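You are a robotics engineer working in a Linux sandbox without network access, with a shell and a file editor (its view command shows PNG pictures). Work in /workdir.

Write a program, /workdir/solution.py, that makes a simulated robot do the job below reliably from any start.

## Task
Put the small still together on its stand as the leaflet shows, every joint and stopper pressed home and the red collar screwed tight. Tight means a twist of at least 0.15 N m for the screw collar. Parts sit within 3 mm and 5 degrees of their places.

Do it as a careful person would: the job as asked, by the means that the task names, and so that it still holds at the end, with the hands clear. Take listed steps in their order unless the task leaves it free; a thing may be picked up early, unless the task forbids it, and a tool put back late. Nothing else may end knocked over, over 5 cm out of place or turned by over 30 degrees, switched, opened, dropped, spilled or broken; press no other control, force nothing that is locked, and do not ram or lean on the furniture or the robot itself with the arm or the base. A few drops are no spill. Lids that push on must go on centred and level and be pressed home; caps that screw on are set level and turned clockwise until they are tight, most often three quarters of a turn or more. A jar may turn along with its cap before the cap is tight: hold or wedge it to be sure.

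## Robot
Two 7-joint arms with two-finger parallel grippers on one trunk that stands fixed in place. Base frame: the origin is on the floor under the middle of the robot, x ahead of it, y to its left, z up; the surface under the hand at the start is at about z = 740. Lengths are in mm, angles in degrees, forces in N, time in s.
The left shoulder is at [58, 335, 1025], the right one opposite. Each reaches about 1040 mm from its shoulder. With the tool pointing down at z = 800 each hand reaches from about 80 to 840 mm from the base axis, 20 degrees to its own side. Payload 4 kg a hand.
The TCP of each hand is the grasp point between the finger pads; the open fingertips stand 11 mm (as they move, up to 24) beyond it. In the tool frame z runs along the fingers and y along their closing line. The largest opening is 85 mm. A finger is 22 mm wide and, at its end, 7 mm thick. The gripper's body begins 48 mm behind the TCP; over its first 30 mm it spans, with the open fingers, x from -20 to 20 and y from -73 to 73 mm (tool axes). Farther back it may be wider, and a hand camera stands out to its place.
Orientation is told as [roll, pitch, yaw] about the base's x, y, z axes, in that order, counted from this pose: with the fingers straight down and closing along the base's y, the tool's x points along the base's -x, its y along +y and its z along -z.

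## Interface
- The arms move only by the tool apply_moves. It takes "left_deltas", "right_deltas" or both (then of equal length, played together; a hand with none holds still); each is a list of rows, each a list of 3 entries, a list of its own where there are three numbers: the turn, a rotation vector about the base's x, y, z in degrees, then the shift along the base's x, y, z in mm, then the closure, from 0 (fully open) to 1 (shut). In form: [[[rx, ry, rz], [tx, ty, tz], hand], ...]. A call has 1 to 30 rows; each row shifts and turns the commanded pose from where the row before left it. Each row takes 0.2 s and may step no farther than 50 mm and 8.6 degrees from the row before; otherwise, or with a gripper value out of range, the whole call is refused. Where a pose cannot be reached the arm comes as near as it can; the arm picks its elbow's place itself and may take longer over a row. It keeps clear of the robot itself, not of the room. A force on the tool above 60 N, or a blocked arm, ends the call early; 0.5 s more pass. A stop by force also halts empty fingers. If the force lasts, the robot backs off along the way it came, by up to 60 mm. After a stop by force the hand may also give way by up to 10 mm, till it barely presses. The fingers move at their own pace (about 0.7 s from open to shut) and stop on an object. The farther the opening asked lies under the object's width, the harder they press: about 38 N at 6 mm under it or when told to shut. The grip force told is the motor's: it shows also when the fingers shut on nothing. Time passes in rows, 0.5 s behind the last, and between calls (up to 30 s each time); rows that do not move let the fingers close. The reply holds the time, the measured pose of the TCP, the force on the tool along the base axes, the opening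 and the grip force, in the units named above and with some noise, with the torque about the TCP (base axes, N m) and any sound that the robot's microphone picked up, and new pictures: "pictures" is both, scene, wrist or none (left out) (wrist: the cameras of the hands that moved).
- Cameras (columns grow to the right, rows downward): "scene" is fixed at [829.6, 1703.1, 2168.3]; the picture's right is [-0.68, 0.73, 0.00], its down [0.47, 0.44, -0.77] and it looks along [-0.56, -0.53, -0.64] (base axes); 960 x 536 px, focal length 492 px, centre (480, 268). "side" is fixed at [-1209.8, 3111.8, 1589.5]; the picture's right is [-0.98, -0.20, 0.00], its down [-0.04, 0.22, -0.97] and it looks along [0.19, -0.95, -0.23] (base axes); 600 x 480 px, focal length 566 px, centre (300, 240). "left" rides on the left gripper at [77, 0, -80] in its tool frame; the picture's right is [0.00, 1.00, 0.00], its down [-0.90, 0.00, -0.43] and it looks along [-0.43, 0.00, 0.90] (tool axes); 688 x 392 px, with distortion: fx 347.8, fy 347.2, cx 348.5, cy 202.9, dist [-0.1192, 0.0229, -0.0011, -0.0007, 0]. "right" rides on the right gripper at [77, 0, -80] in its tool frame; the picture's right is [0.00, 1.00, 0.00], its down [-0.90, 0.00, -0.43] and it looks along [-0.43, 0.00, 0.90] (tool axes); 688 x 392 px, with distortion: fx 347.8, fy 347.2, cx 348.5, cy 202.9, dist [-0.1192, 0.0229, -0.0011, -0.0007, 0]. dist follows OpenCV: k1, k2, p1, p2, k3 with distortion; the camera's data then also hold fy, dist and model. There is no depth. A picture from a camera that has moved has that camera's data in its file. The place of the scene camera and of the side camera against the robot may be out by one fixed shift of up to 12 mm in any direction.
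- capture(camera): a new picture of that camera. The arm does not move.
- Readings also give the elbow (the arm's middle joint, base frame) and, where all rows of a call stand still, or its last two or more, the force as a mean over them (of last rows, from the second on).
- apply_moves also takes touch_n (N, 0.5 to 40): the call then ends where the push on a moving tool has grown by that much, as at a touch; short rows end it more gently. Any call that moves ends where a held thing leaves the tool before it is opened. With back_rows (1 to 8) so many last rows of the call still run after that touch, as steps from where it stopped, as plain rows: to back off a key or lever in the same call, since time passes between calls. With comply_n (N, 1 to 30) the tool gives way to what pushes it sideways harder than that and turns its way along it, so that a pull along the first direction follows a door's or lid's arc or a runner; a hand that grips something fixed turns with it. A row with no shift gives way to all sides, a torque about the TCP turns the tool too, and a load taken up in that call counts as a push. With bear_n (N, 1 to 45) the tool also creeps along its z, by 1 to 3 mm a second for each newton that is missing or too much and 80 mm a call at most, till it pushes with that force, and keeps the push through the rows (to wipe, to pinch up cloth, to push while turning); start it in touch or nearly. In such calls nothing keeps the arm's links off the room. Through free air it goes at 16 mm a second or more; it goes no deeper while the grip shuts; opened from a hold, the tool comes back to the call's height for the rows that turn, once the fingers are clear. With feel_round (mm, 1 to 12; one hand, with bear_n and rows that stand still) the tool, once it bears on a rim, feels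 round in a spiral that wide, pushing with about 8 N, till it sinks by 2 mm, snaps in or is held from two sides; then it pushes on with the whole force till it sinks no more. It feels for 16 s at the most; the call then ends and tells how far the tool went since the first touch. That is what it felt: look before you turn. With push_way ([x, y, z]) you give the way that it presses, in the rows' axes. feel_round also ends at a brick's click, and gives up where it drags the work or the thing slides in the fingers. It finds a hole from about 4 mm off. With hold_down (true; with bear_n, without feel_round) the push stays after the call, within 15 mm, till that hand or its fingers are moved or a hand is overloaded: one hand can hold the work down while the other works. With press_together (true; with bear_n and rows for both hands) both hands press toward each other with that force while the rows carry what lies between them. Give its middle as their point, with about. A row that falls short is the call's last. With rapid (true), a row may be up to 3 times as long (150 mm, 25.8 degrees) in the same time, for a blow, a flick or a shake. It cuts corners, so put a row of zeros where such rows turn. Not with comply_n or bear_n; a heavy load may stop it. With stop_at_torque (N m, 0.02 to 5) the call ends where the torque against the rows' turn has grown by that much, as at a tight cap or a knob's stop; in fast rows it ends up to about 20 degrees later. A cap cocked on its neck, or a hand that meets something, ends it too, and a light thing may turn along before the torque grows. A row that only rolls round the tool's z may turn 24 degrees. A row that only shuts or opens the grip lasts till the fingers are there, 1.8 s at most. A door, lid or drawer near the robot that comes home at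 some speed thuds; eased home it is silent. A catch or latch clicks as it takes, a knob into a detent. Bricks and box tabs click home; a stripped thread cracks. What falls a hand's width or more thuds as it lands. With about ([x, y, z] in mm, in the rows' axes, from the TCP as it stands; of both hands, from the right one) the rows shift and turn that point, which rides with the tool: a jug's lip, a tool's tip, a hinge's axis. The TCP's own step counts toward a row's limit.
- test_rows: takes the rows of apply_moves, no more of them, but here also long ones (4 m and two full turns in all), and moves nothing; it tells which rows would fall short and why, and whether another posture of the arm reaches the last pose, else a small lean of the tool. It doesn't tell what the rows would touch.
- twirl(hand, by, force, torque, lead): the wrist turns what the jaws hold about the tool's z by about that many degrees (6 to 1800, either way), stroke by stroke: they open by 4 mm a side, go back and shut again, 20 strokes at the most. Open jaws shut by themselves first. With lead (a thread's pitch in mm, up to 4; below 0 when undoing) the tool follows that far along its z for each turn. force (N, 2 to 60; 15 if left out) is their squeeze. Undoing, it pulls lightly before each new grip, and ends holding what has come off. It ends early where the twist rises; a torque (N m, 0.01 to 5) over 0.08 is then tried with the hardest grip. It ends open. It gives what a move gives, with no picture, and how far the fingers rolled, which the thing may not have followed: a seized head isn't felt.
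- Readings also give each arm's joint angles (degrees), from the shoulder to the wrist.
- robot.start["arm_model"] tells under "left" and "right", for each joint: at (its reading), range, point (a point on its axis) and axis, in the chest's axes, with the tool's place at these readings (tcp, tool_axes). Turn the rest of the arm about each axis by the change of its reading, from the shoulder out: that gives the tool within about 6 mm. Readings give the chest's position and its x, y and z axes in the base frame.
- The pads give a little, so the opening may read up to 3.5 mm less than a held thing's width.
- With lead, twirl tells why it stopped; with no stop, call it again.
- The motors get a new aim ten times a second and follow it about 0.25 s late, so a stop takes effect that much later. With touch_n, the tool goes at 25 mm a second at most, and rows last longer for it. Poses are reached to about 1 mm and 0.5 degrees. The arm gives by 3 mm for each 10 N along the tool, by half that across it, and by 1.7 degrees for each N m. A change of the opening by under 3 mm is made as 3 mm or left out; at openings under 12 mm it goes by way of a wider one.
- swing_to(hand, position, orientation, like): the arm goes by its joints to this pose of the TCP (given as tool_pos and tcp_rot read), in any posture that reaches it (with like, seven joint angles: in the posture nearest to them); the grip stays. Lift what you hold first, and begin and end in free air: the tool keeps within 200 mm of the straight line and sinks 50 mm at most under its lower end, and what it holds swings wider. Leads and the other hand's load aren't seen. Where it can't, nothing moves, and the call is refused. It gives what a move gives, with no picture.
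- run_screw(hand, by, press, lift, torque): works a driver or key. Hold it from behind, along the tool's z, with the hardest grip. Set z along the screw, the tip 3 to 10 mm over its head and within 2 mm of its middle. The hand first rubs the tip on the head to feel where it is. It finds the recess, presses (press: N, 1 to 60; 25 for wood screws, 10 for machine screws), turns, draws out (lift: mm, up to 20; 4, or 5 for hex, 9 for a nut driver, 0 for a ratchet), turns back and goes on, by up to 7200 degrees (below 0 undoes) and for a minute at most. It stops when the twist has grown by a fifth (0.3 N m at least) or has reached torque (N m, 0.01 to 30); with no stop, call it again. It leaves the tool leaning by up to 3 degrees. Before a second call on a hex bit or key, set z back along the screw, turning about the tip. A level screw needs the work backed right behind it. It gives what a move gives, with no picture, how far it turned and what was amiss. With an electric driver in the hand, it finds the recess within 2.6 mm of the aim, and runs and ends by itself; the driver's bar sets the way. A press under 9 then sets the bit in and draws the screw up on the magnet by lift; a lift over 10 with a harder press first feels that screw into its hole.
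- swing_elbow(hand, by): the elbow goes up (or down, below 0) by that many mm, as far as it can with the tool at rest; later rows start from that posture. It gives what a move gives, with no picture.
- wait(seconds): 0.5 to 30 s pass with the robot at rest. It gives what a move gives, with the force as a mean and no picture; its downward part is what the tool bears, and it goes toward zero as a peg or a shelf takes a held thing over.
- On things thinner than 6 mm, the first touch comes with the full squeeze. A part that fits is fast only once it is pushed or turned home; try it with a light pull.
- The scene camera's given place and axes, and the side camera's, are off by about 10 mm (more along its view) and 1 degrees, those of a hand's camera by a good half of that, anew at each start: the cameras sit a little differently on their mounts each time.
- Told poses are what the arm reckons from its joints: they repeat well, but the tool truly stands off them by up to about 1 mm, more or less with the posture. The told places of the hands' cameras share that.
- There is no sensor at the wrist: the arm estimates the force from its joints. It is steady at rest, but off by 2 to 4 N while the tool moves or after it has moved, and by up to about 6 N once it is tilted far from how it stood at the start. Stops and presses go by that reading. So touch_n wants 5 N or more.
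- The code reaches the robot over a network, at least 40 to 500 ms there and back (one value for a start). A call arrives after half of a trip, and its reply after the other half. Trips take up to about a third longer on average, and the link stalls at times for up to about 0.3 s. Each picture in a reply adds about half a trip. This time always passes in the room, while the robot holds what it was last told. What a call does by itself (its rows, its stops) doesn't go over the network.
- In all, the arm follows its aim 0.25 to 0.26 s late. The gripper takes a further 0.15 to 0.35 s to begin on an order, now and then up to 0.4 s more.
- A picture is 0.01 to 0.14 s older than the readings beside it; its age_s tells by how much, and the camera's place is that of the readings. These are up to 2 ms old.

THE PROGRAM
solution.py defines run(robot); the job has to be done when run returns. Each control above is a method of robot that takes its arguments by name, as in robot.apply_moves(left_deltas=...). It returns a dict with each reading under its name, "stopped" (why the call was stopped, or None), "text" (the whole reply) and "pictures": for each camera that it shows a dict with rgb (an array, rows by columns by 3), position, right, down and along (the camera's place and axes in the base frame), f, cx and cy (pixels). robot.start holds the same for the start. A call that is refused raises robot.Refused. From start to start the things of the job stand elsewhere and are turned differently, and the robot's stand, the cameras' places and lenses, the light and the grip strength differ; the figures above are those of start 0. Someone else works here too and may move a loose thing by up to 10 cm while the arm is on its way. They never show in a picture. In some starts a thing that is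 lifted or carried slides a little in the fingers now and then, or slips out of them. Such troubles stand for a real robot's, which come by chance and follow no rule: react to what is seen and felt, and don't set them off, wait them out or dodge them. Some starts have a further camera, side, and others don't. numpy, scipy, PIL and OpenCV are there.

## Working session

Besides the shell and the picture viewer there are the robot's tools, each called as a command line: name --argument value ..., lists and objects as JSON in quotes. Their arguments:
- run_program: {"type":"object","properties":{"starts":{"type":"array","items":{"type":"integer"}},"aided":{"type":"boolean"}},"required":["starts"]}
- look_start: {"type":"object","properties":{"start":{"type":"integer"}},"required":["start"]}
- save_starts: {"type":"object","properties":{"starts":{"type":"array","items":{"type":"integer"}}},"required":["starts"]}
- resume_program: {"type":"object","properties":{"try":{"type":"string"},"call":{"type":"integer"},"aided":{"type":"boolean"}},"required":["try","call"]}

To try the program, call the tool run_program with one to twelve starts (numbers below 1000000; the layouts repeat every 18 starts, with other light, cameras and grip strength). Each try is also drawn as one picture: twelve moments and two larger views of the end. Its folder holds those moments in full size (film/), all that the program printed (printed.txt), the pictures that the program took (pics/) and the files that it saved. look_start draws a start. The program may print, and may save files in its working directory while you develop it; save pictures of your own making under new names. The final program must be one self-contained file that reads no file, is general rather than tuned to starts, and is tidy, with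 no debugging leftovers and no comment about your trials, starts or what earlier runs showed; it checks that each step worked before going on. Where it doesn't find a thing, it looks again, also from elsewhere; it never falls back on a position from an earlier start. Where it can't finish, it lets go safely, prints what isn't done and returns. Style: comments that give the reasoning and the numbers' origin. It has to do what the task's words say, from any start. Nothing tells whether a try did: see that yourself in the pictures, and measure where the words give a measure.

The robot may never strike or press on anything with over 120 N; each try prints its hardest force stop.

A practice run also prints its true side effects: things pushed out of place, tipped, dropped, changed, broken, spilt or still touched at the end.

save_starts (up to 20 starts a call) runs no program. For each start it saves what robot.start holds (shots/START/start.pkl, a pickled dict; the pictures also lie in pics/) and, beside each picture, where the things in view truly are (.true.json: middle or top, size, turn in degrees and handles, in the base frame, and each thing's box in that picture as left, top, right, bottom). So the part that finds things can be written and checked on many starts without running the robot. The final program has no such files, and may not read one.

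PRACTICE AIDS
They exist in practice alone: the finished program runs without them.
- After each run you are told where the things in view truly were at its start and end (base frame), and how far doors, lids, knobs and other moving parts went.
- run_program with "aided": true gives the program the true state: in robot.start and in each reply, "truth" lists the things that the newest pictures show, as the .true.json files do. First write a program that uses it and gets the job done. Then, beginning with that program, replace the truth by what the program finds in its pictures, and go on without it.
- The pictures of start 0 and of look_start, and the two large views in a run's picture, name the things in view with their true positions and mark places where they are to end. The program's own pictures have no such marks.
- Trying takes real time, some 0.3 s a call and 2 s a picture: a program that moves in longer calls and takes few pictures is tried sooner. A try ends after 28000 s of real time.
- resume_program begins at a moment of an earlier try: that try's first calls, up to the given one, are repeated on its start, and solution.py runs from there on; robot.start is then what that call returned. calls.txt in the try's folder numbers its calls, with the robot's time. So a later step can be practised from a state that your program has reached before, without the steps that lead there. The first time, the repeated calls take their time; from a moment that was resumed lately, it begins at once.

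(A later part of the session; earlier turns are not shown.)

View /workdir/tmp/m.png

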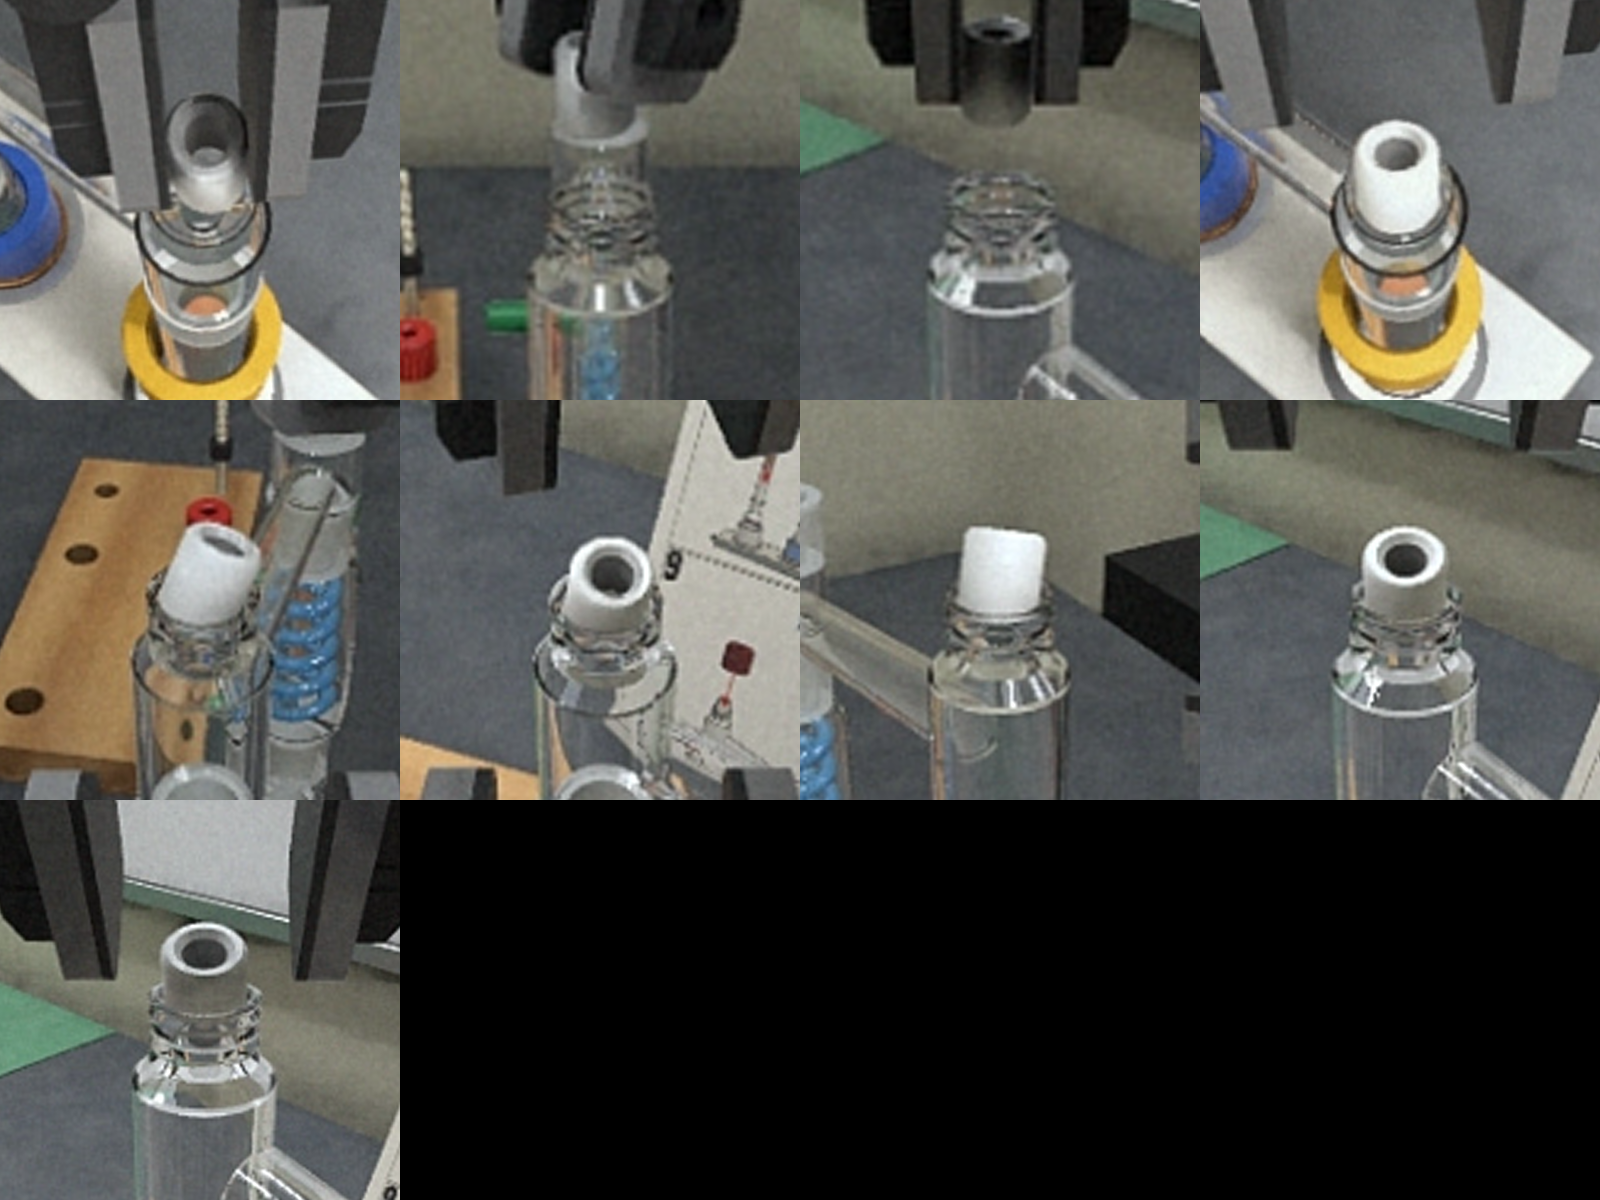

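```bash
cd /workdir && wc -l src/*.py && cat src/i_job.py
```

```text
    86 src/a_head.py
    91 src/b_kin.py
   188 src/c_shapes.py
   164 src/d_things.py
   374 src/e_vision.py
   292 src/f_motion.py
   206 src/g_plan.py
   267 src/h_bench.py
   659 src/i_job.py
  2327 total


# ---------------------------------------------------------------- handling a part

STANDING = ("heating block", "cork mat", "flask", "cooling block", "receiver", "sleeve", "bridge", "stopper", "plug", "bush", "collar")
TOUCH = 6.0  # N; the force is reckoned from the joints, so a lighter touch can't be told


def upright(T):
    """The pose with the same origin and heading whose z is straight up."""
    return pose(frame(Z, T[:3, 0]), T[:3, 3])


class Handler(Bench):
    """Takes parts up, carries them and puts them down on the table."""

    def __init__(self, robot):
        super().__init__(robot)
        self.shunned = []  # tool poses from which a try has failed
        self.inspected = None  # the part that a close look has just found

    def planner(self, name, things=None, arms=None):
        return Planner(name, arms or self.arms, self.room, things or self.things(name), self.shunned)

    def free_spots(self, name):
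        """Two places on either side where a part and a hand have most room, within easy reach."""
        grid = np.array([(x, y, self.table + 10) for x in range(340, 661, 20) for y in range(-480, 481, 20)])
        stand = self.places["stand"][:3, 3]
        room = np.minimum(self.things(name).distance(grid), np.minimum(grid[:, 0] - stand[0] + 320, grid[:, 1] - stand[1] + 560))
        worth, spots = np.minimum(room, 150) - np.hypot(grid[:, 0] - 460, np.abs(grid[:, 1]) - 260) / 8, []
        for side in (1, -1, 1, -1):
            spots.append(grid[np.argmax(np.where(side * grid[:, 1] > 0, worth, -np.inf))] * (1, 1, 0))
            worth[np.linalg.norm(grid[:, :2] - spots[-1][:2], axis=1) < 120] = -1e3
        return np.array(spots)

    def table_places(self, name, T, count=1):
        """Sets of poses in which a part that is now at T can be left on the table, each with their costs:
        standing, and in so many of the ways of lying that are nearest to T."""
        rests, sets = usual_rests(name, self.table), []
        lying = sorted((rest for rest in rests[1:] if rest[2, 2] < 0.5), key=lambda rest: -rest[2, :3] @ T[2, :3])
        standing = [rests[name == "bridge"]] if name in STANDING else []
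        for rest in standing + lying[:count]:
            turned = spin(np.arange(0, 360, 30.0)) @ shifted(rest, -carry(rest, [PARTS[name].middle])[0] * (1, 1, 0))
            places = shifted(turned[:, None], self.free_spots(name)).reshape(-1, 4, 4)
            room = room_for(part_balls(name), places, self.things(name))
            if (room > 15).any():
                sets.append((places[room > 15], 0.5 * (rest[2, 2] > 0.5 and bool(lying)) + (40 - room[room > 15]) / 25))
        return sets

    def pick(self, name, move):
        """Takes the part, after making sure that it is still there, and lifts it."""
        arm, grasp, views = move.arm, move.grasp, []
        self.shunned.append(self.places[name] @ grasp.T)
        arm.set_gap(grasp.opening)
        self.go(arm, pick_way(self.places[name] @ grasp.T))
        start = arm.T
        try:
            for back in (14, 0):
                views.append(self.view(arm))
                T, score = self.measure(name, self.places[name], views, doubt(1, 4, 3, 1))
                say("  seen", score, carry(T, [PARTS[name].middle]) - carry(self.places[name], [PARTS[name].middle]), off(name, T))
                # Glass seen along its axis shows little; then the close look's place is kept.
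                if score > 0.35:
                    self.places[name] = at_rest(name, T, self.table)
                elif score < 0.08 or back and self.inspected != name:
                    raise Trouble(f"the {name} isn't where it was")
                # A tilted arm may feel a touch where there is none, so only the third one counts.
                T = self.places[name] @ grasp.T @ pose(p=-back * Z)
                if all(arm.move(T, step=5 if back else 2, touch=10) for _ in range(3)):
                    raise Trouble(f"the hand met something on its way to the {name}")
            arm.set_gap(max(0, grasp.width - SQUEEZE[name]))
            say("  grip", arm.gap, grasp.width, arm.force)
            if not -min(6, SQUEEZE[name] - 0.7) < arm.gap - grasp.width < 3:
                raise Trouble(f"the fingers didn't get hold of the {name}")
        except Trouble:
            arm.set_gap(grasp.opening)
            arm.move(start, step=8)
            self.inspect(name)
            self.inspected = name
            raise
        # The fingers push the part to the middle between them.
        grip = inverse(arm.T) @ self.places.pop(name)
        arm.holds, arm.grip, self.inspected = name, shifted(grip, -(grip @ grasp.T)[1, 3] * Y), None
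        self.shunned.pop()
        arm.move(shifted(arm.T, BACK * Z), step=8)

    def in_hand(self, arm, own, views):
        """Measures how the part sits in the fingers, which it may have slid through, and tells whether it
        was seen. The hand's own view helps to tell what has happened; the other hand's give the place."""
        name, grasp, T = arm.holds, inverse(arm.grip), arm.T @ arm.grip
        axes, roll = block_diag(arm.T[:3, :3], arm.T[:3, :3]), np.append(T[:3, 2], NONE) * np.radians(4) * (name in BRANCHED)

        def sure(*spread):
            spread = axes @ np.diag(np.append(np.radians(spread[:3]), spread[3:]) ** 2) @ axes.T
            return np.linalg.inv(spread + np.outer(roll, roll))
        rolls = spin(np.array([0, 5, -5.0] if name in ("adaptor", "condenser") else [0.0]))
        found, score = self.measure(name, T, [own, *views], sure(0.25, 0.4, 0.25, 2, 2, 2), rolls)
        # Between flat pads a part can turn about their closing line and slide along them, and little else.
        slides = [NONE, 7 * X, -7 * X, 7 * Z, -7 * Z] if score < 0.45 else [NONE]
        if score < 0.25:
            slides += list(np.outer((14, 21, 28), unit(-arm.T[2, :3] * (1, 0, 1))))
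        tries = np.array([grasp @ pose(turn(angle * Y), slide) @ arm.grip for angle in (0, 6, -6, 14, -14) for slide in slides])
        slid, slid_score = self.measure(name, T, [own, *views], sure(1, 5, 1, 4, 2, 4), (tries[:, None] @ rolls).reshape(-1, 4, 4))
        say("  held", score, twist(found, T, NONE) * np.repeat([57.3, 1], 3), slid_score, twist(slid, T, NONE) * np.repeat([57.3, 1], 3))
        # A part with few edges in sight can seem to fit a little better when askew, so that has to be a good fit.
        if slid_score > score + 0.06 and (slid_score > 0.45 or score < 0.25):
            found, score = slid, slid_score
        refit = self.measure(name, found, views, sure(0.25, 0.4, 0.25, 2, 2, 2))
        found, score = refit if refit[1] > 0.25 else (found, score)
        say("  ->", score, off(name, found))
        # The fingers hide so much of the bush that, but for a good fit, its place is known better from the pick.
        if score > (0.55 if name == "bush" else 0.25):
            arm.grip = inverse(arm.T) @ found
        return score > 0.25 or name == "bush"

    def bring(self, arm, goals, rise, first=None):
        """Carries the held part to rise above first, or else above the best of the goals that the hand
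        can get to as it now holds it. Gives the pose taken."""
        held = Grasps(inverse(arm.grip)[None], np.array([arm.gap]), np.array([arm.gap + 6]), np.zeros(1))
        costs = self.planner(arm.holds, arms=[arm]).costs(held, goals)[0, 0]
        others = [goals[k] for k in np.argsort(costs)[:6] if np.isfinite(costs[k])]
        for goal in others if first is None else [first, *others]:
            with contextlib.suppress(NoWay):
                self.go(arm, place_way(goal @ held.T[0], rise))
                return goal
        raise NoWay(f"the {arm.holds} can't be brought to its place")

    def lower(self, arm, T, lowest=-3.0, step=1.0):
        """Goes down till it touches or is lowest above T; gives how far above T it then is."""
        arm.move(shifted(T, lowest * Z), step, TOUCH)
        say("  low", arm.T[2, 3] - T[2, 3], arm.force)
        return arm.T[2, 3] - T[2, 3]

    def release(self, arm, opening):
        """Opens the fingers and draws them back. What load was left on them makes the arm spring as they
        open, which is taken back first."""
        T = arm.T
        arm.set_gap(opening)
        if np.linalg.norm(arm.T[:3, 3] - T[:3, 3]) > 0.7:
            arm.move(T)
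        arm.back_off(self.world(arm))

    def let_go(self, arm, name, opening):
        self.places[name], arm.holds = arm.T @ arm.grip, None
        self.release(arm, opening)

    def put_down(self, arm, move=None):
        """Leaves the held part on the table, at the move's goal if there is one."""
        name, sets = arm.holds, self.table_places(arm.holds, arm.T @ arm.grip, 4)
        try:
            goal = self.bring(arm, np.concatenate([np.zeros((0, 4, 4)), *(places for places, _ in sets)]), HOVER + 10, move and move.goal)
        except NoWay:
            # Then it is set down as it hangs under the hand, and may topple.
            down = pose(turn(np.outer(np.arange(0, 360, 45.0), Z))[:, None] @ TOOL_DOWN, self.free_spots(name))
            reach = (arm.balls()[:, 2] + arm.balls()[:, 3]).max()
            goal = self.bring(arm, shifted(down.reshape(-1, 4, 4), (self.table + reach + 2) * Z) @ arm.grip, HOVER + 10)
        self.in_hand(arm, self.view(arm), self.look(arm.other, carry(arm.T @ arm.grip, PARTS[name].marks), 2, name))
        T = goal @ inverse(arm.grip)
        arm.settle(shifted(T, 15 * Z))
        self.lower(arm, T)
        self.let_go(arm, name, move.grasp.opening if move else arm.gap + 10)
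        self.places[name] = goal

    def way_aside(self, name, things=None):
        """The cheapest Move that takes a part to a free place on the table, or None."""
        planner, best = self.planner(name, things), None
        for places, cost in self.table_places(name, self.places[name]):
            best = planner.move(self.places[name], places, HOVER, cost, best.cost if best else 16.0) or best
        return best

    def set_aside(self, names):
        """Moves the first of these parts that can be moved, and tells whether there was one."""
        for name in names:
            if move := self.way_aside(name):
                say("aside", name, move.arm.side, move.cost, move.goal[:3, 3])
                self.pick(name, move)
                self.put_down(move.arm, move)
                return True
        return False

    def near(self, name, poses, within):
        """The other loose parts that come so near to this one at any of the poses, the nearest first."""
        room = {other: room_for(part_balls(name), poses, PARTS[other].solids.at(self.places[other]), 200).min()
                for other in self.loose() if other != name}
        return sorted((other for other in room if room[other] < within), key=room.get)


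# ---------------------------------------------------------------- building the still

IN_STILL = doubt(0.2, 1, 2, 1.5)  # a part that stands in the still, as the other hand's camera sees it
TOWER = ("receiver", "adaptor", "condenser", "drying tube")  # joined to each other, but loose in their block
ASIDES = np.array([NONE, *(1.3 * level(np.arange(0, 360, 90.0)))])  # a cone finds its socket from 1.5 mm off
TIGHT = 0.3  # N m; twice what the task asks, since the torque is only reckoned from the joints
PITCH = 2.4  # the collar sinks by 7.5 mm in a little over three turns


class Job(Handler):
    """Fits the parts in the leaflet's order. A part is fitted once it has been let go of in its place, and
    home once that has been heard, felt or seen."""

    def __init__(self, robot):
        super().__init__(robot)
        self.unfound, self.home, self.placer = set(), set(), self.arms[0]  # placer: the arm last at the still
        self.screwed = 0.0  # how far the collar has been turned

    def seat(self, step):
        """The part's pose in the finished still."""
        base = self.places["stand"] if step.base == "stand" else self.seat(next(s for s in STEPS if s.name == step.base))
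        return pose(turn((step.yaw or 0) * Z), carry(base, [step.seat])[0])

    def goals(self, step):
        """The poses in which the fingers may let go of the part, and their costs. The adaptor may go in any
        way round, since the receiver can be turned with it afterwards."""
        angles = np.arange(0, 360 if step.yaw is None or step.name == "adaptor" else 1, 15.0)
        return shifted(self.seat(step), step.short * Z) @ spin(angles), (step.name == "adaptor") * np.sqrt(np.abs(wrap(angles)) / 45)

    def cornered(self):
        """The loose parts near the stand that a hand could hardly get at once the still has grown."""
        places, names = dict(self.places), []
        for step in STEPS:
            if step.name in self.loose():
                things = Solids.union(SHAPES[name].solids.at(T) for name, T in places.items() if name != step.name)
                off_stand = carry(inverse(places["stand"]) @ places[step.name], PARTS[step.name].marks)
                if np.abs(off_stand[:, 1]).min() < 240 and off_stand[:, 0].max() > -150:
                    later, now = self.way_aside(step.name, things), self.way_aside(step.name)
                    say("  cornered?", step.name, now and now.cost, later and later.cost)
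                    if now and (not later or later.cost > max(6, now.cost + 2.5)):
                        names.append(step.name)
            places[step.name] = self.seat(step)
        return names

    def plan(self, step):
        """The next Move for this step, or None, and whether it brings the part to its seat. Where no one
        grasp serves well at both ends, the part stops over on the table."""
        name, rise = step.name, step.depth - step.short + HOVER
        planner, T, (goals, dislike) = self.planner(name), self.places[name], self.goals(step)
        best = direct = planner.move(T, goals, rise, dislike)
        if not direct or direct.cost > 6:
            for places, cost in self.table_places(name, T):
                best = planner.by_way_of(T, places, cost + 2.5, goals, rise, best.cost if best else 25.0) or best
        return best, best is direct

    def pieces(self, names, T):
        """The rods of these parts, in the frame T."""
        return [replace(r, **dict(zip("ab", carry(inverse(T) @ self.places[name], [r.a, r.b])))) for name in names for r in PARTS[name].rods]

    def tower_foot(self):
        """The frame of the cold tower: the middle of its foot, with x toward the side arm."""
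        return pose(self.places["adaptor"][:3, :3], self.places["receiver"][:3, 3])

    def move_tower(self, foot):
        change = foot @ inverse(self.tower_foot())
        self.places.update({name: change @ self.places[name] for name in TOWER if name in self.fitted})
< truncated lines 265-397 >
...  def face_tower(self):
        """Turns the cold tower by its top socket toward where the side arm points away from the hot one.
        Tells whether it was seen to stand so already."""
        names, foot = [name for name in TOWER if name in self.fitted], self.tower_foot()
        top = PARTS[names[:3][-1]].rods[2].b
        points = np.concatenate([carry(self.places[name], PARTS[name].marks) for name in names[1:]])
        if not self.sight_tower(self.look(self.placer.other, points, 2, *names)):
            raise Trouble("the cold tower can't be made out")
        angle = wrap(-90 - heading(self.tower_foot()[:3, 0]))
        if abs(angle) < 2.5:
            return True
        leaning = carry(self.places[names[:3][-1]], [top])[0]
        point = np.append(foot[:2, 3], leaning[2] - 14)
        opening = 38 + 2 * np.linalg.norm(leaning[:2] - point[:2])
        arm, T = self.over(point, 24.6, opening, (0,), angle)
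        arm.settle(T)
        arm.set_gap(10)
        for share in (0.5, 1):
            arm.move(T @ spin(-share * angle), step=9)
        self.move_tower(self.tower_foot() @ spin(angle))
        self.release(arm, opening)
        self.placer = arm
        return False

    def locate(self, step):
        """Looks for a fitted part on its seat, on the way down to it or cocked in its mouth. Gives its pose, or None."""
        name, T, shape = step.name, self.places[step.name], PARTS[step.name]
        high, sure = pose(p=np.outer(np.arange(0, min(step.depth, 30) + 1, 5.0), Z)), doubt(1.5, 3, 2, 2)
        found, score = self.measure(name, T, [self.view(self.placer)], sure, high)
        say("  after", score, found[:3, 3] - T[:3, 3], angle_between(found[:3, 2], Z), off(name, found))
        # From above, a height is hard to tell, and a cocked bush looks much like a level one.
        if score < 0.45 or found[2, 3] - T[2, 3] > 4 or name == "bush":
            views = self.look(self.placer.other, carry(T, shape.marks), 3, name, step.base)
            aside = self.measure(name, T, views, sure, high)
            # From one of these tilts to the next, the part's corners move by 3 mm, which the fit can bridge.
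            tilts = np.degrees(np.arange(3.0, 10, 3) / np.linalg.norm(shape.hull - shape.middle, axis=1).max())
            R = turn(np.multiply.outer(tilts, level(np.arange(0, 360, 45.0)))).reshape(-1, 3, 3)
            # A wide part that has missed its peg leans away from it.
            away = np.multiply.outer((0, 8, 16) if name in SQUAT else (0,), unit(R[:, :, 2] * (1, 1, 0)) + Z / 4)
            cocked = self.measure(name, T, views, ASKEW, pose(R, 5.5 * Z - 3 * R[:, :, 2] + away).reshape(-1, 4, 4))
            say("  after", aside[1], aside[0][:3, 3] - T[:3, 3], angle_between(aside[0][:3, 2], Z), off(name, aside[0]), cocked[1], angle_between(cocked[0][:3, 2], Z), off(name, cocked[0]))
            aside = cocked if cocked[1] > aside[1] + 0.1 else aside
            found, score = aside if aside[1] > 0.3 else (found, score)
        return found if score > 0.3 else None

    def lost(self, name, T=None):
        """Counts a part that isn't on its seat as loose again, at T if that is known, and gives the Trouble that says so."""
        self.fitted.remove(name)
        if T is None:
            self.inspect(name)
        else:
            self.places[name] = T
        self.inspected = name
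        return Trouble(f"the {name} didn't stay in its place")

    def press_on(self, step, T, force, x=0.0):
        """Presses with the fingertips on the top of the leg at x of the part, which is at T or lower. Gives how
        far above its seat they then felt it to be."""
        top = max((r for r in PARTS[step.name].rods if r.a[0] == r.b[0] == x), key=lambda r: r.b[2])
        gap, point = max(0, 2 * top.rb - 13), carry(T, [top.b])[0]  # the 7 mm thick fingers cover the rim on either side
        arm, tool = self.over(point, gap, gap, (0, 8, -8, 16, -16))
        high = point[2] - carry(self.places[step.name], [top.b])[0, 2]
        tool = shifted(tool, (min(top.rb, 11) * abs(tool[2, 0]) - high) * Z)
        arm.settle(shifted(tool, (high + 10) * Z))
        arm.press(force, max(self.lower(arm, tool, -8), 0) + 4)
        left, self.placer = arm.T[2, 3] - tool[2, 3], arm
        say("  pressed on", left)
        arm.back_off(self.world(arm))
        if left < -6.5:
            raise self.lost(step.name)
        return left

    def take_hold(self, names, arms, others=Solids()):
        """Grips the first of these fitted parts that one of the arms can get at, and gives that arm."""
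        for name in names:
            T = self.places[name]
            if move := self.planner(name, Solids.union([self.things(name), others]), arms).move(T, T[None], 0):
                break
        else:
            raise NoWay(f"the {names[0]} can't be held")
        arm, tool = move.arm, T @ move.grasp.T
        say("  holder", name, arm.side, move.cost, angle_between(tool[:3, 2], -Z), move.grasp.T[:3, 3], move.grasp.width, tool[:3, 1])
        arm.set_gap(move.grasp.opening)
        self.go(arm, pick_way(tool)[:5], make_room=arm.other in arms)
        if not all(arm.move(tool, step=3, touch=10) for _ in range(3)):
            arm.set_gap(max(0, move.grasp.width - SQUEEZE[name]))
        say("  grip", arm.gap, arm.force)
        if abs(arm.gap - move.grasp.width) > 4:
            self.release(arm, move.grasp.opening)
            raise Trouble(f"the fingers didn't get hold of the {name}")
        return arm

    def tighten(self, T):
        """One hand screws the collar at T down, while the other keeps the still from turning along, which would
        tip the cold tower over. Tells whether the collar took the torque twice."""
        point, stops = carry(T, [(0, 0, 4)])[0], 0
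        # The bridge is free to be held only from the right.
        arm, tool = self.over(point, 26, 46, (0,), shun_right=10)
        # The turning fingers sweep 60 mm round the point, and the camera 105 mm.
        arm.claim = Solids.union(Solids.cylinder(point + up * Z, point + 400 * Z, radius) for up, radius in ((-8, 60), (85, 105)))
        # The bridge gives a lever; the column is held by friction alone.
        holder = self.take_hold(("bridge", "column"), [arm.other], Solids.union([arm.solids(), arm.claim]))
        try:
            seen, score = self.measure("collar", T, [self.view(arm)], doubt(0.3, 1, 2, 0.3))
            say("  collar", score, seen[:3, 3] - T[:3, 3], off("collar", seen))
            x, y, top = tool[:3, 3] + (seen - T)[:3, 3] * (score > 0.3) * (1, 1, 0)
            for _ in range(8):
                # Each call leaves the tool a little askew.
                arm.settle(pose(frame(-Z, arm.T[:3, 0]), (x, y, np.clip(arm.T[2, 3], top - 7.5, top))))
                reply = arm.call("twirl", hand=arm.side, by=450, force=25, torque=TIGHT, lead=PITCH)
                arm.closure, self.screwed = 1 - arm.gap / OPEN, self.screwed + abs(reply["fingers rolled"])
                say("  twirl", arm.T[:3, 3] - (x, y, top), reply["fingers rolled"], reply["strokes"], reply["stopped"], arm.other.force)
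                stops = stops + 1 if "twist" in (reply["stopped"] or "") else 0
                if stops > 1 and abs(reply["fingers rolled"]) < 45:
                    return True
            return False
        finally:
            for hand in (arm, holder):
                self.release(hand, min(hand.gap + 10, OPEN))

    def secure(self, step):
        """Does the next thing that a fitted part needs, and tells whether it is all done."""
        name, snaps = step.name, self.placer.snaps
        if name not in self.home:
            T = self.locate(step)
            if T is None and name in (*SQUAT, "gauze", "collar"):
                raise self.lost(name)
            if T is not None and (angle_between(T[:3, 2], Z) > 15 or name in SQUAT and np.linalg.norm((T - self.places[name])[:2, 3]) > 5):
                raise self.lost(name, T)
            # Any other part that doesn't show is felt for.
            T = shifted(self.places[name], max(5, min(step.depth, 20)) * Z) if T is None else T
            left = T[2, 3] - self.places[name][2, 3]
            if name == "collar":
                # A collar that has jammed takes the torque as well; if that comes early, its height is felt.
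                home = self.tighten(T) and (self.screwed > 1000 or self.press_on(step, self.places[name], 0) < 1.5)
            elif step.press:
                self.press_on(step, T, 36, SPAN * (name == "bridge"))
                home = self.placer.snaps > snaps
            else:
                # A slight tilt of the small bush doesn't show, so it is always pressed level.
                home = left < 4 and name != "bush" or self.press_on(step, T, 15) < 2.5
            if not home:
                raise Trouble(f"the {name} isn't home")
            self.home.add(name)
        return name not in ("adaptor", "drying tube") or self.face_tower()

    def nudge(self, names, error):
        """Takes one of these fitted parts, which stand off their places by the pose error, and takes that back.
        Arm and still give, so the hand goes half as far again."""
        places = dict(self.places)
        self.places.update({name: error @ places[name] for name in names})
        try:
            self.placer = arm = self.take_hold(names, self.arms)
        finally:
            self.places = places
        arm.move(between(arm.T, inverse(error) @ arm.T, 1.5), step=1)
        self.release(arm, arm.gap + 10)

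    def true_up(self, slack):
        """Pressing the plug and the stopper home turns the cold tower and draws the whole still toward it, each
        by up to 4 mm. Tells whether both are within that many mm; else it puts one of them right."""
        steps = [step for step in STEPS if step.name in ("plug", "stopper", "collar")]
        seats = np.array([self.seat(step) for step in steps])
        views = self.look(self.placer.other, seats[:, :3, 3] + 15 * Z, 3, "plug", "stopper", "collar", "bridge", "drying tube", "thermometer")
        fits = [self.measure(step.name, T, views, IN_STILL, pose(p=3 * ASIDES)) for step, T in zip(steps, seats)]
        say("  still", *(x for step, (T, score), seat in zip(steps, fits, seats) for x in (score, T[:3, 3] - seat[:3, 3], off(step.name, T))))
        if min(score for _, score in fits) < 0.15:
            raise Trouble("the finished still can't be made out")
        plug, stopper, collar = (T[:3, 3] for T, _ in fits)
        drawn, axis = (stopper + collar - seats[1:, :3, 3].sum(0))[1] / 2, pose(p=stopper)
        say("  true up", drawn, (plug - stopper)[0])
        if abs(plug - stopper)[0] > slack:
            self.nudge(("drying tube", "plug"), axis @ spin(heading(plug - stopper) + 90) @ inverse(axis))
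        elif abs(drawn) > slack:
            self.nudge(("bridge",), pose(p=drawn * Y))
        else:
            return True
        return False

    def advance(self, step):
        """Does the next thing that brings this step's part nearer to its seat."""
        name = step.name
        for arm in self.arms:
            if arm.holds:
                self.put_down(arm)
        if name in self.missing() or self.missing() - self.unfound:
            self.take_stock(self.survey())
            self.unfound = self.missing()
            if name in self.unfound:
                # From above, a part that has fallen into its place is hard to tell from the one under it.
                self.places[name] = self.seat(step)
                self.fitted.append(name)
                raise Trouble(f"the {name} wasn't found")
        lifted = shifted(self.places[name], np.outer(np.arange(6, BACK, 4), Z))
        falling = shifted(self.seat(step), np.outer(np.arange(0, step.depth + HOVER, 5), Z))
        if self.set_aside(self.near(name, falling, 6) + self.near(name, lifted, -1)):
            return
        move, final = self.plan(step)
        if not move:
            # In the open there are more ways to take it; else its neighbours have to make room.
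            cramped = [name] * bool(room_for(part_balls(name), self.places[name], self.things(name), 90) < 80)
            if not self.set_aside(cramped + self.near(name, np.array([self.places[name], self.seat(step)]), 90)):
                self.inspect(name)
                raise Trouble(f"no way was found to take the {name}")
            return
        say(name, move.arm.side, final, move.cost, move.goal[:3, 3], heading(move.goal[:3, 0]), "tilts", angle_between((self.places[name] @ move.grasp.T)[:3, 2], -Z), angle_between((move.goal @ move.grasp.T)[:3, 2], -Z))
        self.pick(name, move)
        if final:
            self.add(step, move)
        else:
            self.put_down(move.arm, move)

    def do(self, step):
        troubles = []
        for _ in range(12):
            try:
                if step.name not in self.fitted:
                    self.advance(step)
                elif self.secure(step):
                    return
            except Trouble as trouble:
                say("!!", trouble)
                troubles.append(trouble)
                if len(troubles) > 4:
                    break
        raise troubles[-1] if troubles else Trouble(f"the {step.name} couldn't be fitted")

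    def finish(self):
        # The pictures are good to 1 mm and the still settles back a little, so each try asks for less.
        for slack in (1.5, 1.8, 2.1, 2.5, 3.0):
            with contextlib.suppress(Trouble):
                if self.true_up(slack):
                    return
        raise Trouble("the still wasn't seen to stand true")

    def prepare(self):
        """Takes stock, and moves the parts that would be walled in later."""
        for tries_left in (2, 1, 0):
            try:
                self.get_to_know()
                break
            except Trouble as trouble:
                say("!!", trouble)
                if not tries_left:
                    raise
        for name in self.cornered():
            with contextlib.suppress(Trouble):
                if name in self.places and not any(arm.holds for arm in self.arms):
                    self.set_aside([name])

    def stand_back(self):
        """Puts down what a hand still holds and takes both hands away from the work."""
        for arm in self.arms:
            for _ in range(3):
                with contextlib.suppress(Trouble):
                    if arm.holds:
                        self.put_down(arm)
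                    self.park(arm)
                    break


def run(robot):
    job = Job(robot)
    try:
        job.prepare()
        for step in STEPS:
            job.do(step)
        job.finish()
        print("The still is built.")
    except Trouble as trouble:
        left = [step.name for step in STEPS if step.name not in job.home]
        print(f"Stopped, since {trouble}. Not done: {', '.join([*left, 'setting the still true'])}.")
    finally:
        job.stand_back()
```

```bash
cd /workdir && sed -n 258,402p src/i_job.py
```

```text
        tries = pose(turn(list(itertools.product((0, 2, -2), (0, 2, -2, 4), (0, 6, -6)))))
        found, score = best_fit(Shape(self.pieces(names, foot)), foot, views, doubt(1.5, 4, 2, 1.5), self.screens(*names), tries)
        if score > 0.3:
            self.move_tower(found)
        say("  tower", score, heading(found[:3, 0]), angle_between(found[:3, 2], Z), off(names[-1], self.places[names[-1]]))
        return score > 0.3

    def mouth(self, base, point, views):
        """Where the views show this point of the base, or None. All joined pieces right under it count,
        since the mouth itself may be clear glass."""
        shape, T, names = SHAPES[base], self.places[base], [base]
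        if base not in PLAY:
            T, point = T @ pose(p=point), NONE
            under = {name: [r for r in self.pieces([name], T) if np.abs([r.a[:2], r.b[:2]]).max() < 5 and r.b[2] > -80]
                     for name in self.fitted if name not in PLAY}
            shape, names = Shape(sum(under.values(), [])), [name for name in under if under[name]]
        found, score = best_fit(shape, T, views, doubt(0.02, 0.2, 2, 1) if base == "stand" else IN_STILL, self.screens(*names), pose(p=3 * ASIDES))
        say("  mouth", score, (carry(found, [point]) - carry(T, [point]))[0])
        return carry(found, [point])[0] if score > 0.3 else None

    def line_up(self, arm, step, goal):
        """Has the other hand's camera look at the held part and the mouths under it from two sides, so that
        its own errors are the same for both. Gives the tool's pose with the part on its seat, and the base's mouth."""
        name, views, own = step.name, [], self.view(arm)
        mouths, anchor = [(step.base, step.seat + step.depth * Z)], step.depth * Z
        if name == "bridge":
            mouths, anchor = [*mouths, ("column", PARTS["column"].marks[-1])], anchor + HOT_TIP
        for lowest in (25, 15):
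            points = [carry(self.places[base], [point])[0] - 15 * Z for base, point in mouths]
            views += self.look(arm.other, [*points, *carry(arm.T @ arm.grip, PARTS[name].marks)], 2, name, *dict(mouths), lowest=lowest)
            if name == "bridge":
                self.sight_tower(views)
            found = [self.mouth(base, point, views) for base, point in mouths]
            if self.in_hand(arm, own, views) and all(point is not None for point in found):
                R = (goal if name in BRANCHED else upright(arm.T @ arm.grip))[:3, :3]
                return pose(R, found[-1] - R @ anchor) @ inverse(arm.grip), found[0]
        raise Trouble(f"the {name} and its seat can't be made out")

    def hook(self, arm, seated, mouth):
        """The drying tube makes the cold tower lean. So the bridge is tipped by 6 degrees, which lets its cold
        cone go 8 mm into that tower while the hot one stays 4.5 mm over the column, and draws the tower
        upright. Gives the tool's pose for that, or None if the cone didn't go in."""
        bridge = seated @ arm.grip
        R = turn(-6 * bridge[:3, 1]) @ bridge[:3, :3]
        for aside in ASIDES:
            T = pose(R, mouth + aside - 8 * Z) @ inverse(arm.grip)
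            arm.settle(shifted(T, 12 * Z))
            if self.lower(arm, T, 0) < 2.5:
                return pose(R, carry(bridge, [HOT_TIP])[0] + (21 + 4.5) * Z - R @ HOT_TIP) @ inverse(arm.grip)
            arm.move(shifted(T, 12 * Z), step=2)
        return None

    def enter(self, arm, step, seated, start):
        """Lowers the held part from start and presses it home, if it is a joint. Tells whether it is in;
        where it has landed on the rim, it goes back."""
        snaps = arm.snaps
        arm.settle(start)
        # The bridge's cones have to go halfway in without a touch; else one of them is beside its socket.
        if step.name != "bridge" or self.lower(arm, seated, 12) < 13.2:
            left = self.lower(arm, seated, step.short - 3, 1 if step.depth < 50 else 2)
            if step.press and left < step.depth - 1.7 and arm.snaps == snaps:
                arm.press(step.press, max(left, 1) + 3)
                left = arm.T[2, 3] - seated[2, 3]
            if arm.snaps > snaps:
                self.home.add(step.name)
            if step.name in self.home or left < step.depth * (0.25 if step.name == "bridge" else 0.5 if step.press or step.depth < 16 else 0.75):
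                return True
        arm.move(start, step=2)
        return False

    def insert(self, arm, step, goal):
        """Puts the held part on its seat. Where it lands on the rim instead, it tries the spots round about
        and then looks again."""
        for _ in range(3):
            (seated, mouth), inside = self.line_up(arm, step, goal), False
            try:
                arm.settle(shifted(seated, np.clip(arm.T[2, 3] - seated[2, 3], step.depth + 4, step.depth + HOVER) * Z))
                start = self.hook(arm, seated, mouth) if step.name == "bridge" else shifted(seated, (step.depth + 4) * Z)
                inside = start is not None and any(self.enter(arm, step, shifted(seated, aside), shifted(start, aside)) for aside in ASIDES)
            finally:
                if not inside:
                    arm.move(shifted(arm.T, max(0, seated[2, 3] + step.depth + HOVER - arm.T[2, 3]) * Z), step=5)
            if inside:
                return
        self.shunned.append(seated)
        raise Trouble(f"the {step.name} doesn't go onto its seat")

    def add(self, step, move):
        """Carries the held part to the still and leaves it in its place."""
        name, arm = step.name, move.arm
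        goal = self.bring(arm, self.goals(step)[0], step.depth - step.short + HOVER, move.goal)
        try:
            self.insert(arm, step, goal)
        except Trouble as trouble:
            # A part that slips out right over its seat most likely lands there, and is checked like any other.
            say("!!", trouble)
            if arm.holds:
                raise
        self.fitted.append(name)
        self.let_go(arm, name, move.grasp.opening)
        self.places[name] = pose(upright(self.places[name])[:3, :3], self.seat(step)[:3, 3])
        if name == "bridge":
            self.move_tower(upright(self.tower_foot()))
        self.placer = arm

    def over(self, point, gap, opening, tilts, angle=0.0, shun_right=0.0):
        """Brings a hand over that point of the still, with room to turn by angle about it. Gives its arm,
        and the tool's pose with the middle between the fingertips at the point."""
        R = (turn(np.outer(np.arange(0, 360, 15.0), Z))[:, None] @ turn(np.outer(tilts, Y)) @ TOOL_DOWN).reshape(-1, 3, 3)
        T, arms = pose(R, point - fingertip(gap) * R[:, :, 2]), self.arms
        turns = pose(p=point) @ spin(np.linspace(0, angle, 1 + int(np.ceil(abs(angle) / 15)))) @ pose(p=-point)
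        # The top of the still is near the end of an upright hand's reach; there the way down has to be short.
        T, rise = np.tile(T, (2, 1, 1)), np.repeat([28, 10], len(T))
        ways = np.concatenate([shifted(T[:, None], np.multiply.outer(np.outer(rise, (1, 0.4)), Z)), turns @ T[:, None]], 1)
        # What the hand holds turns with it, so on that way only the column can be in its way.
        room = np.minimum(room_for(hand_balls(opening), ways[:, :3], self.things(), 20).min(1) + 3,
                          room_for(hand_balls(opening), ways[:, 2:], PARTS["column"].solids.at(self.places["column"]), 20).min(1))
        cost = np.where(room > 1, (20 - room) / 8 + 20 * tilt_cost(T[:, 2, 2]) + 2 * (rise < 28), np.inf)
        found = [arm.reach(ways, Solids.union([self.room, self.things()])) for arm in arms]
        costs = np.array([cost + strain + np.abs(q - arm.q).max(1) / 100 + shun_right * (arm.sign < 0) for arm, (q, strain) in zip(arms, found)])
        a, k = np.unravel_index(np.argmin(costs), costs.shape)
        say("  over", arms[a].side, costs[a, k], angle_between(T[k, :3, 2], -Z), room[k])
        if not np.isfinite(costs[a, k]):
            raise NoWay("no hand can get over that part of the still")
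        arms[a].set_gap(opening)
        self.go(arms[a], ways[k])
        return arms[a], T[k]

    def face_tower(self):
        """Turns the cold tower by its top socket toward where the side arm points away from the hot one.
        Tells whether it was seen to stand so already."""
        names, foot = [name for name in TOWER if name in self.fitted], self.tower_foot()
        top = PARTS[names[:3][-1]].rods[2].b
        points = np.concatenate([carry(self.places[name], PARTS[name].marks) for name in names[1:]])
        if not self.sight_tower(self.look(self.placer.other, points, 2, *names)):
            raise Trouble("the cold tower can't be made out")
        angle = wrap(-90 - heading(self.tower_foot()[:3, 0]))
        if abs(angle) < 2.5:
            return True
        leaning = carry(self.places[names[:3][-1]], [top])[0]
        point = np.append(foot[:2, 3], leaning[2] - 14)
        opening = 38 + 2 * np.linalg.norm(leaning[:2] - point[:2])
        arm, T = self.over(point, 24.6, opening, (0,), angle)
        arm.settle(T)
        arm.set_gap(10)
```

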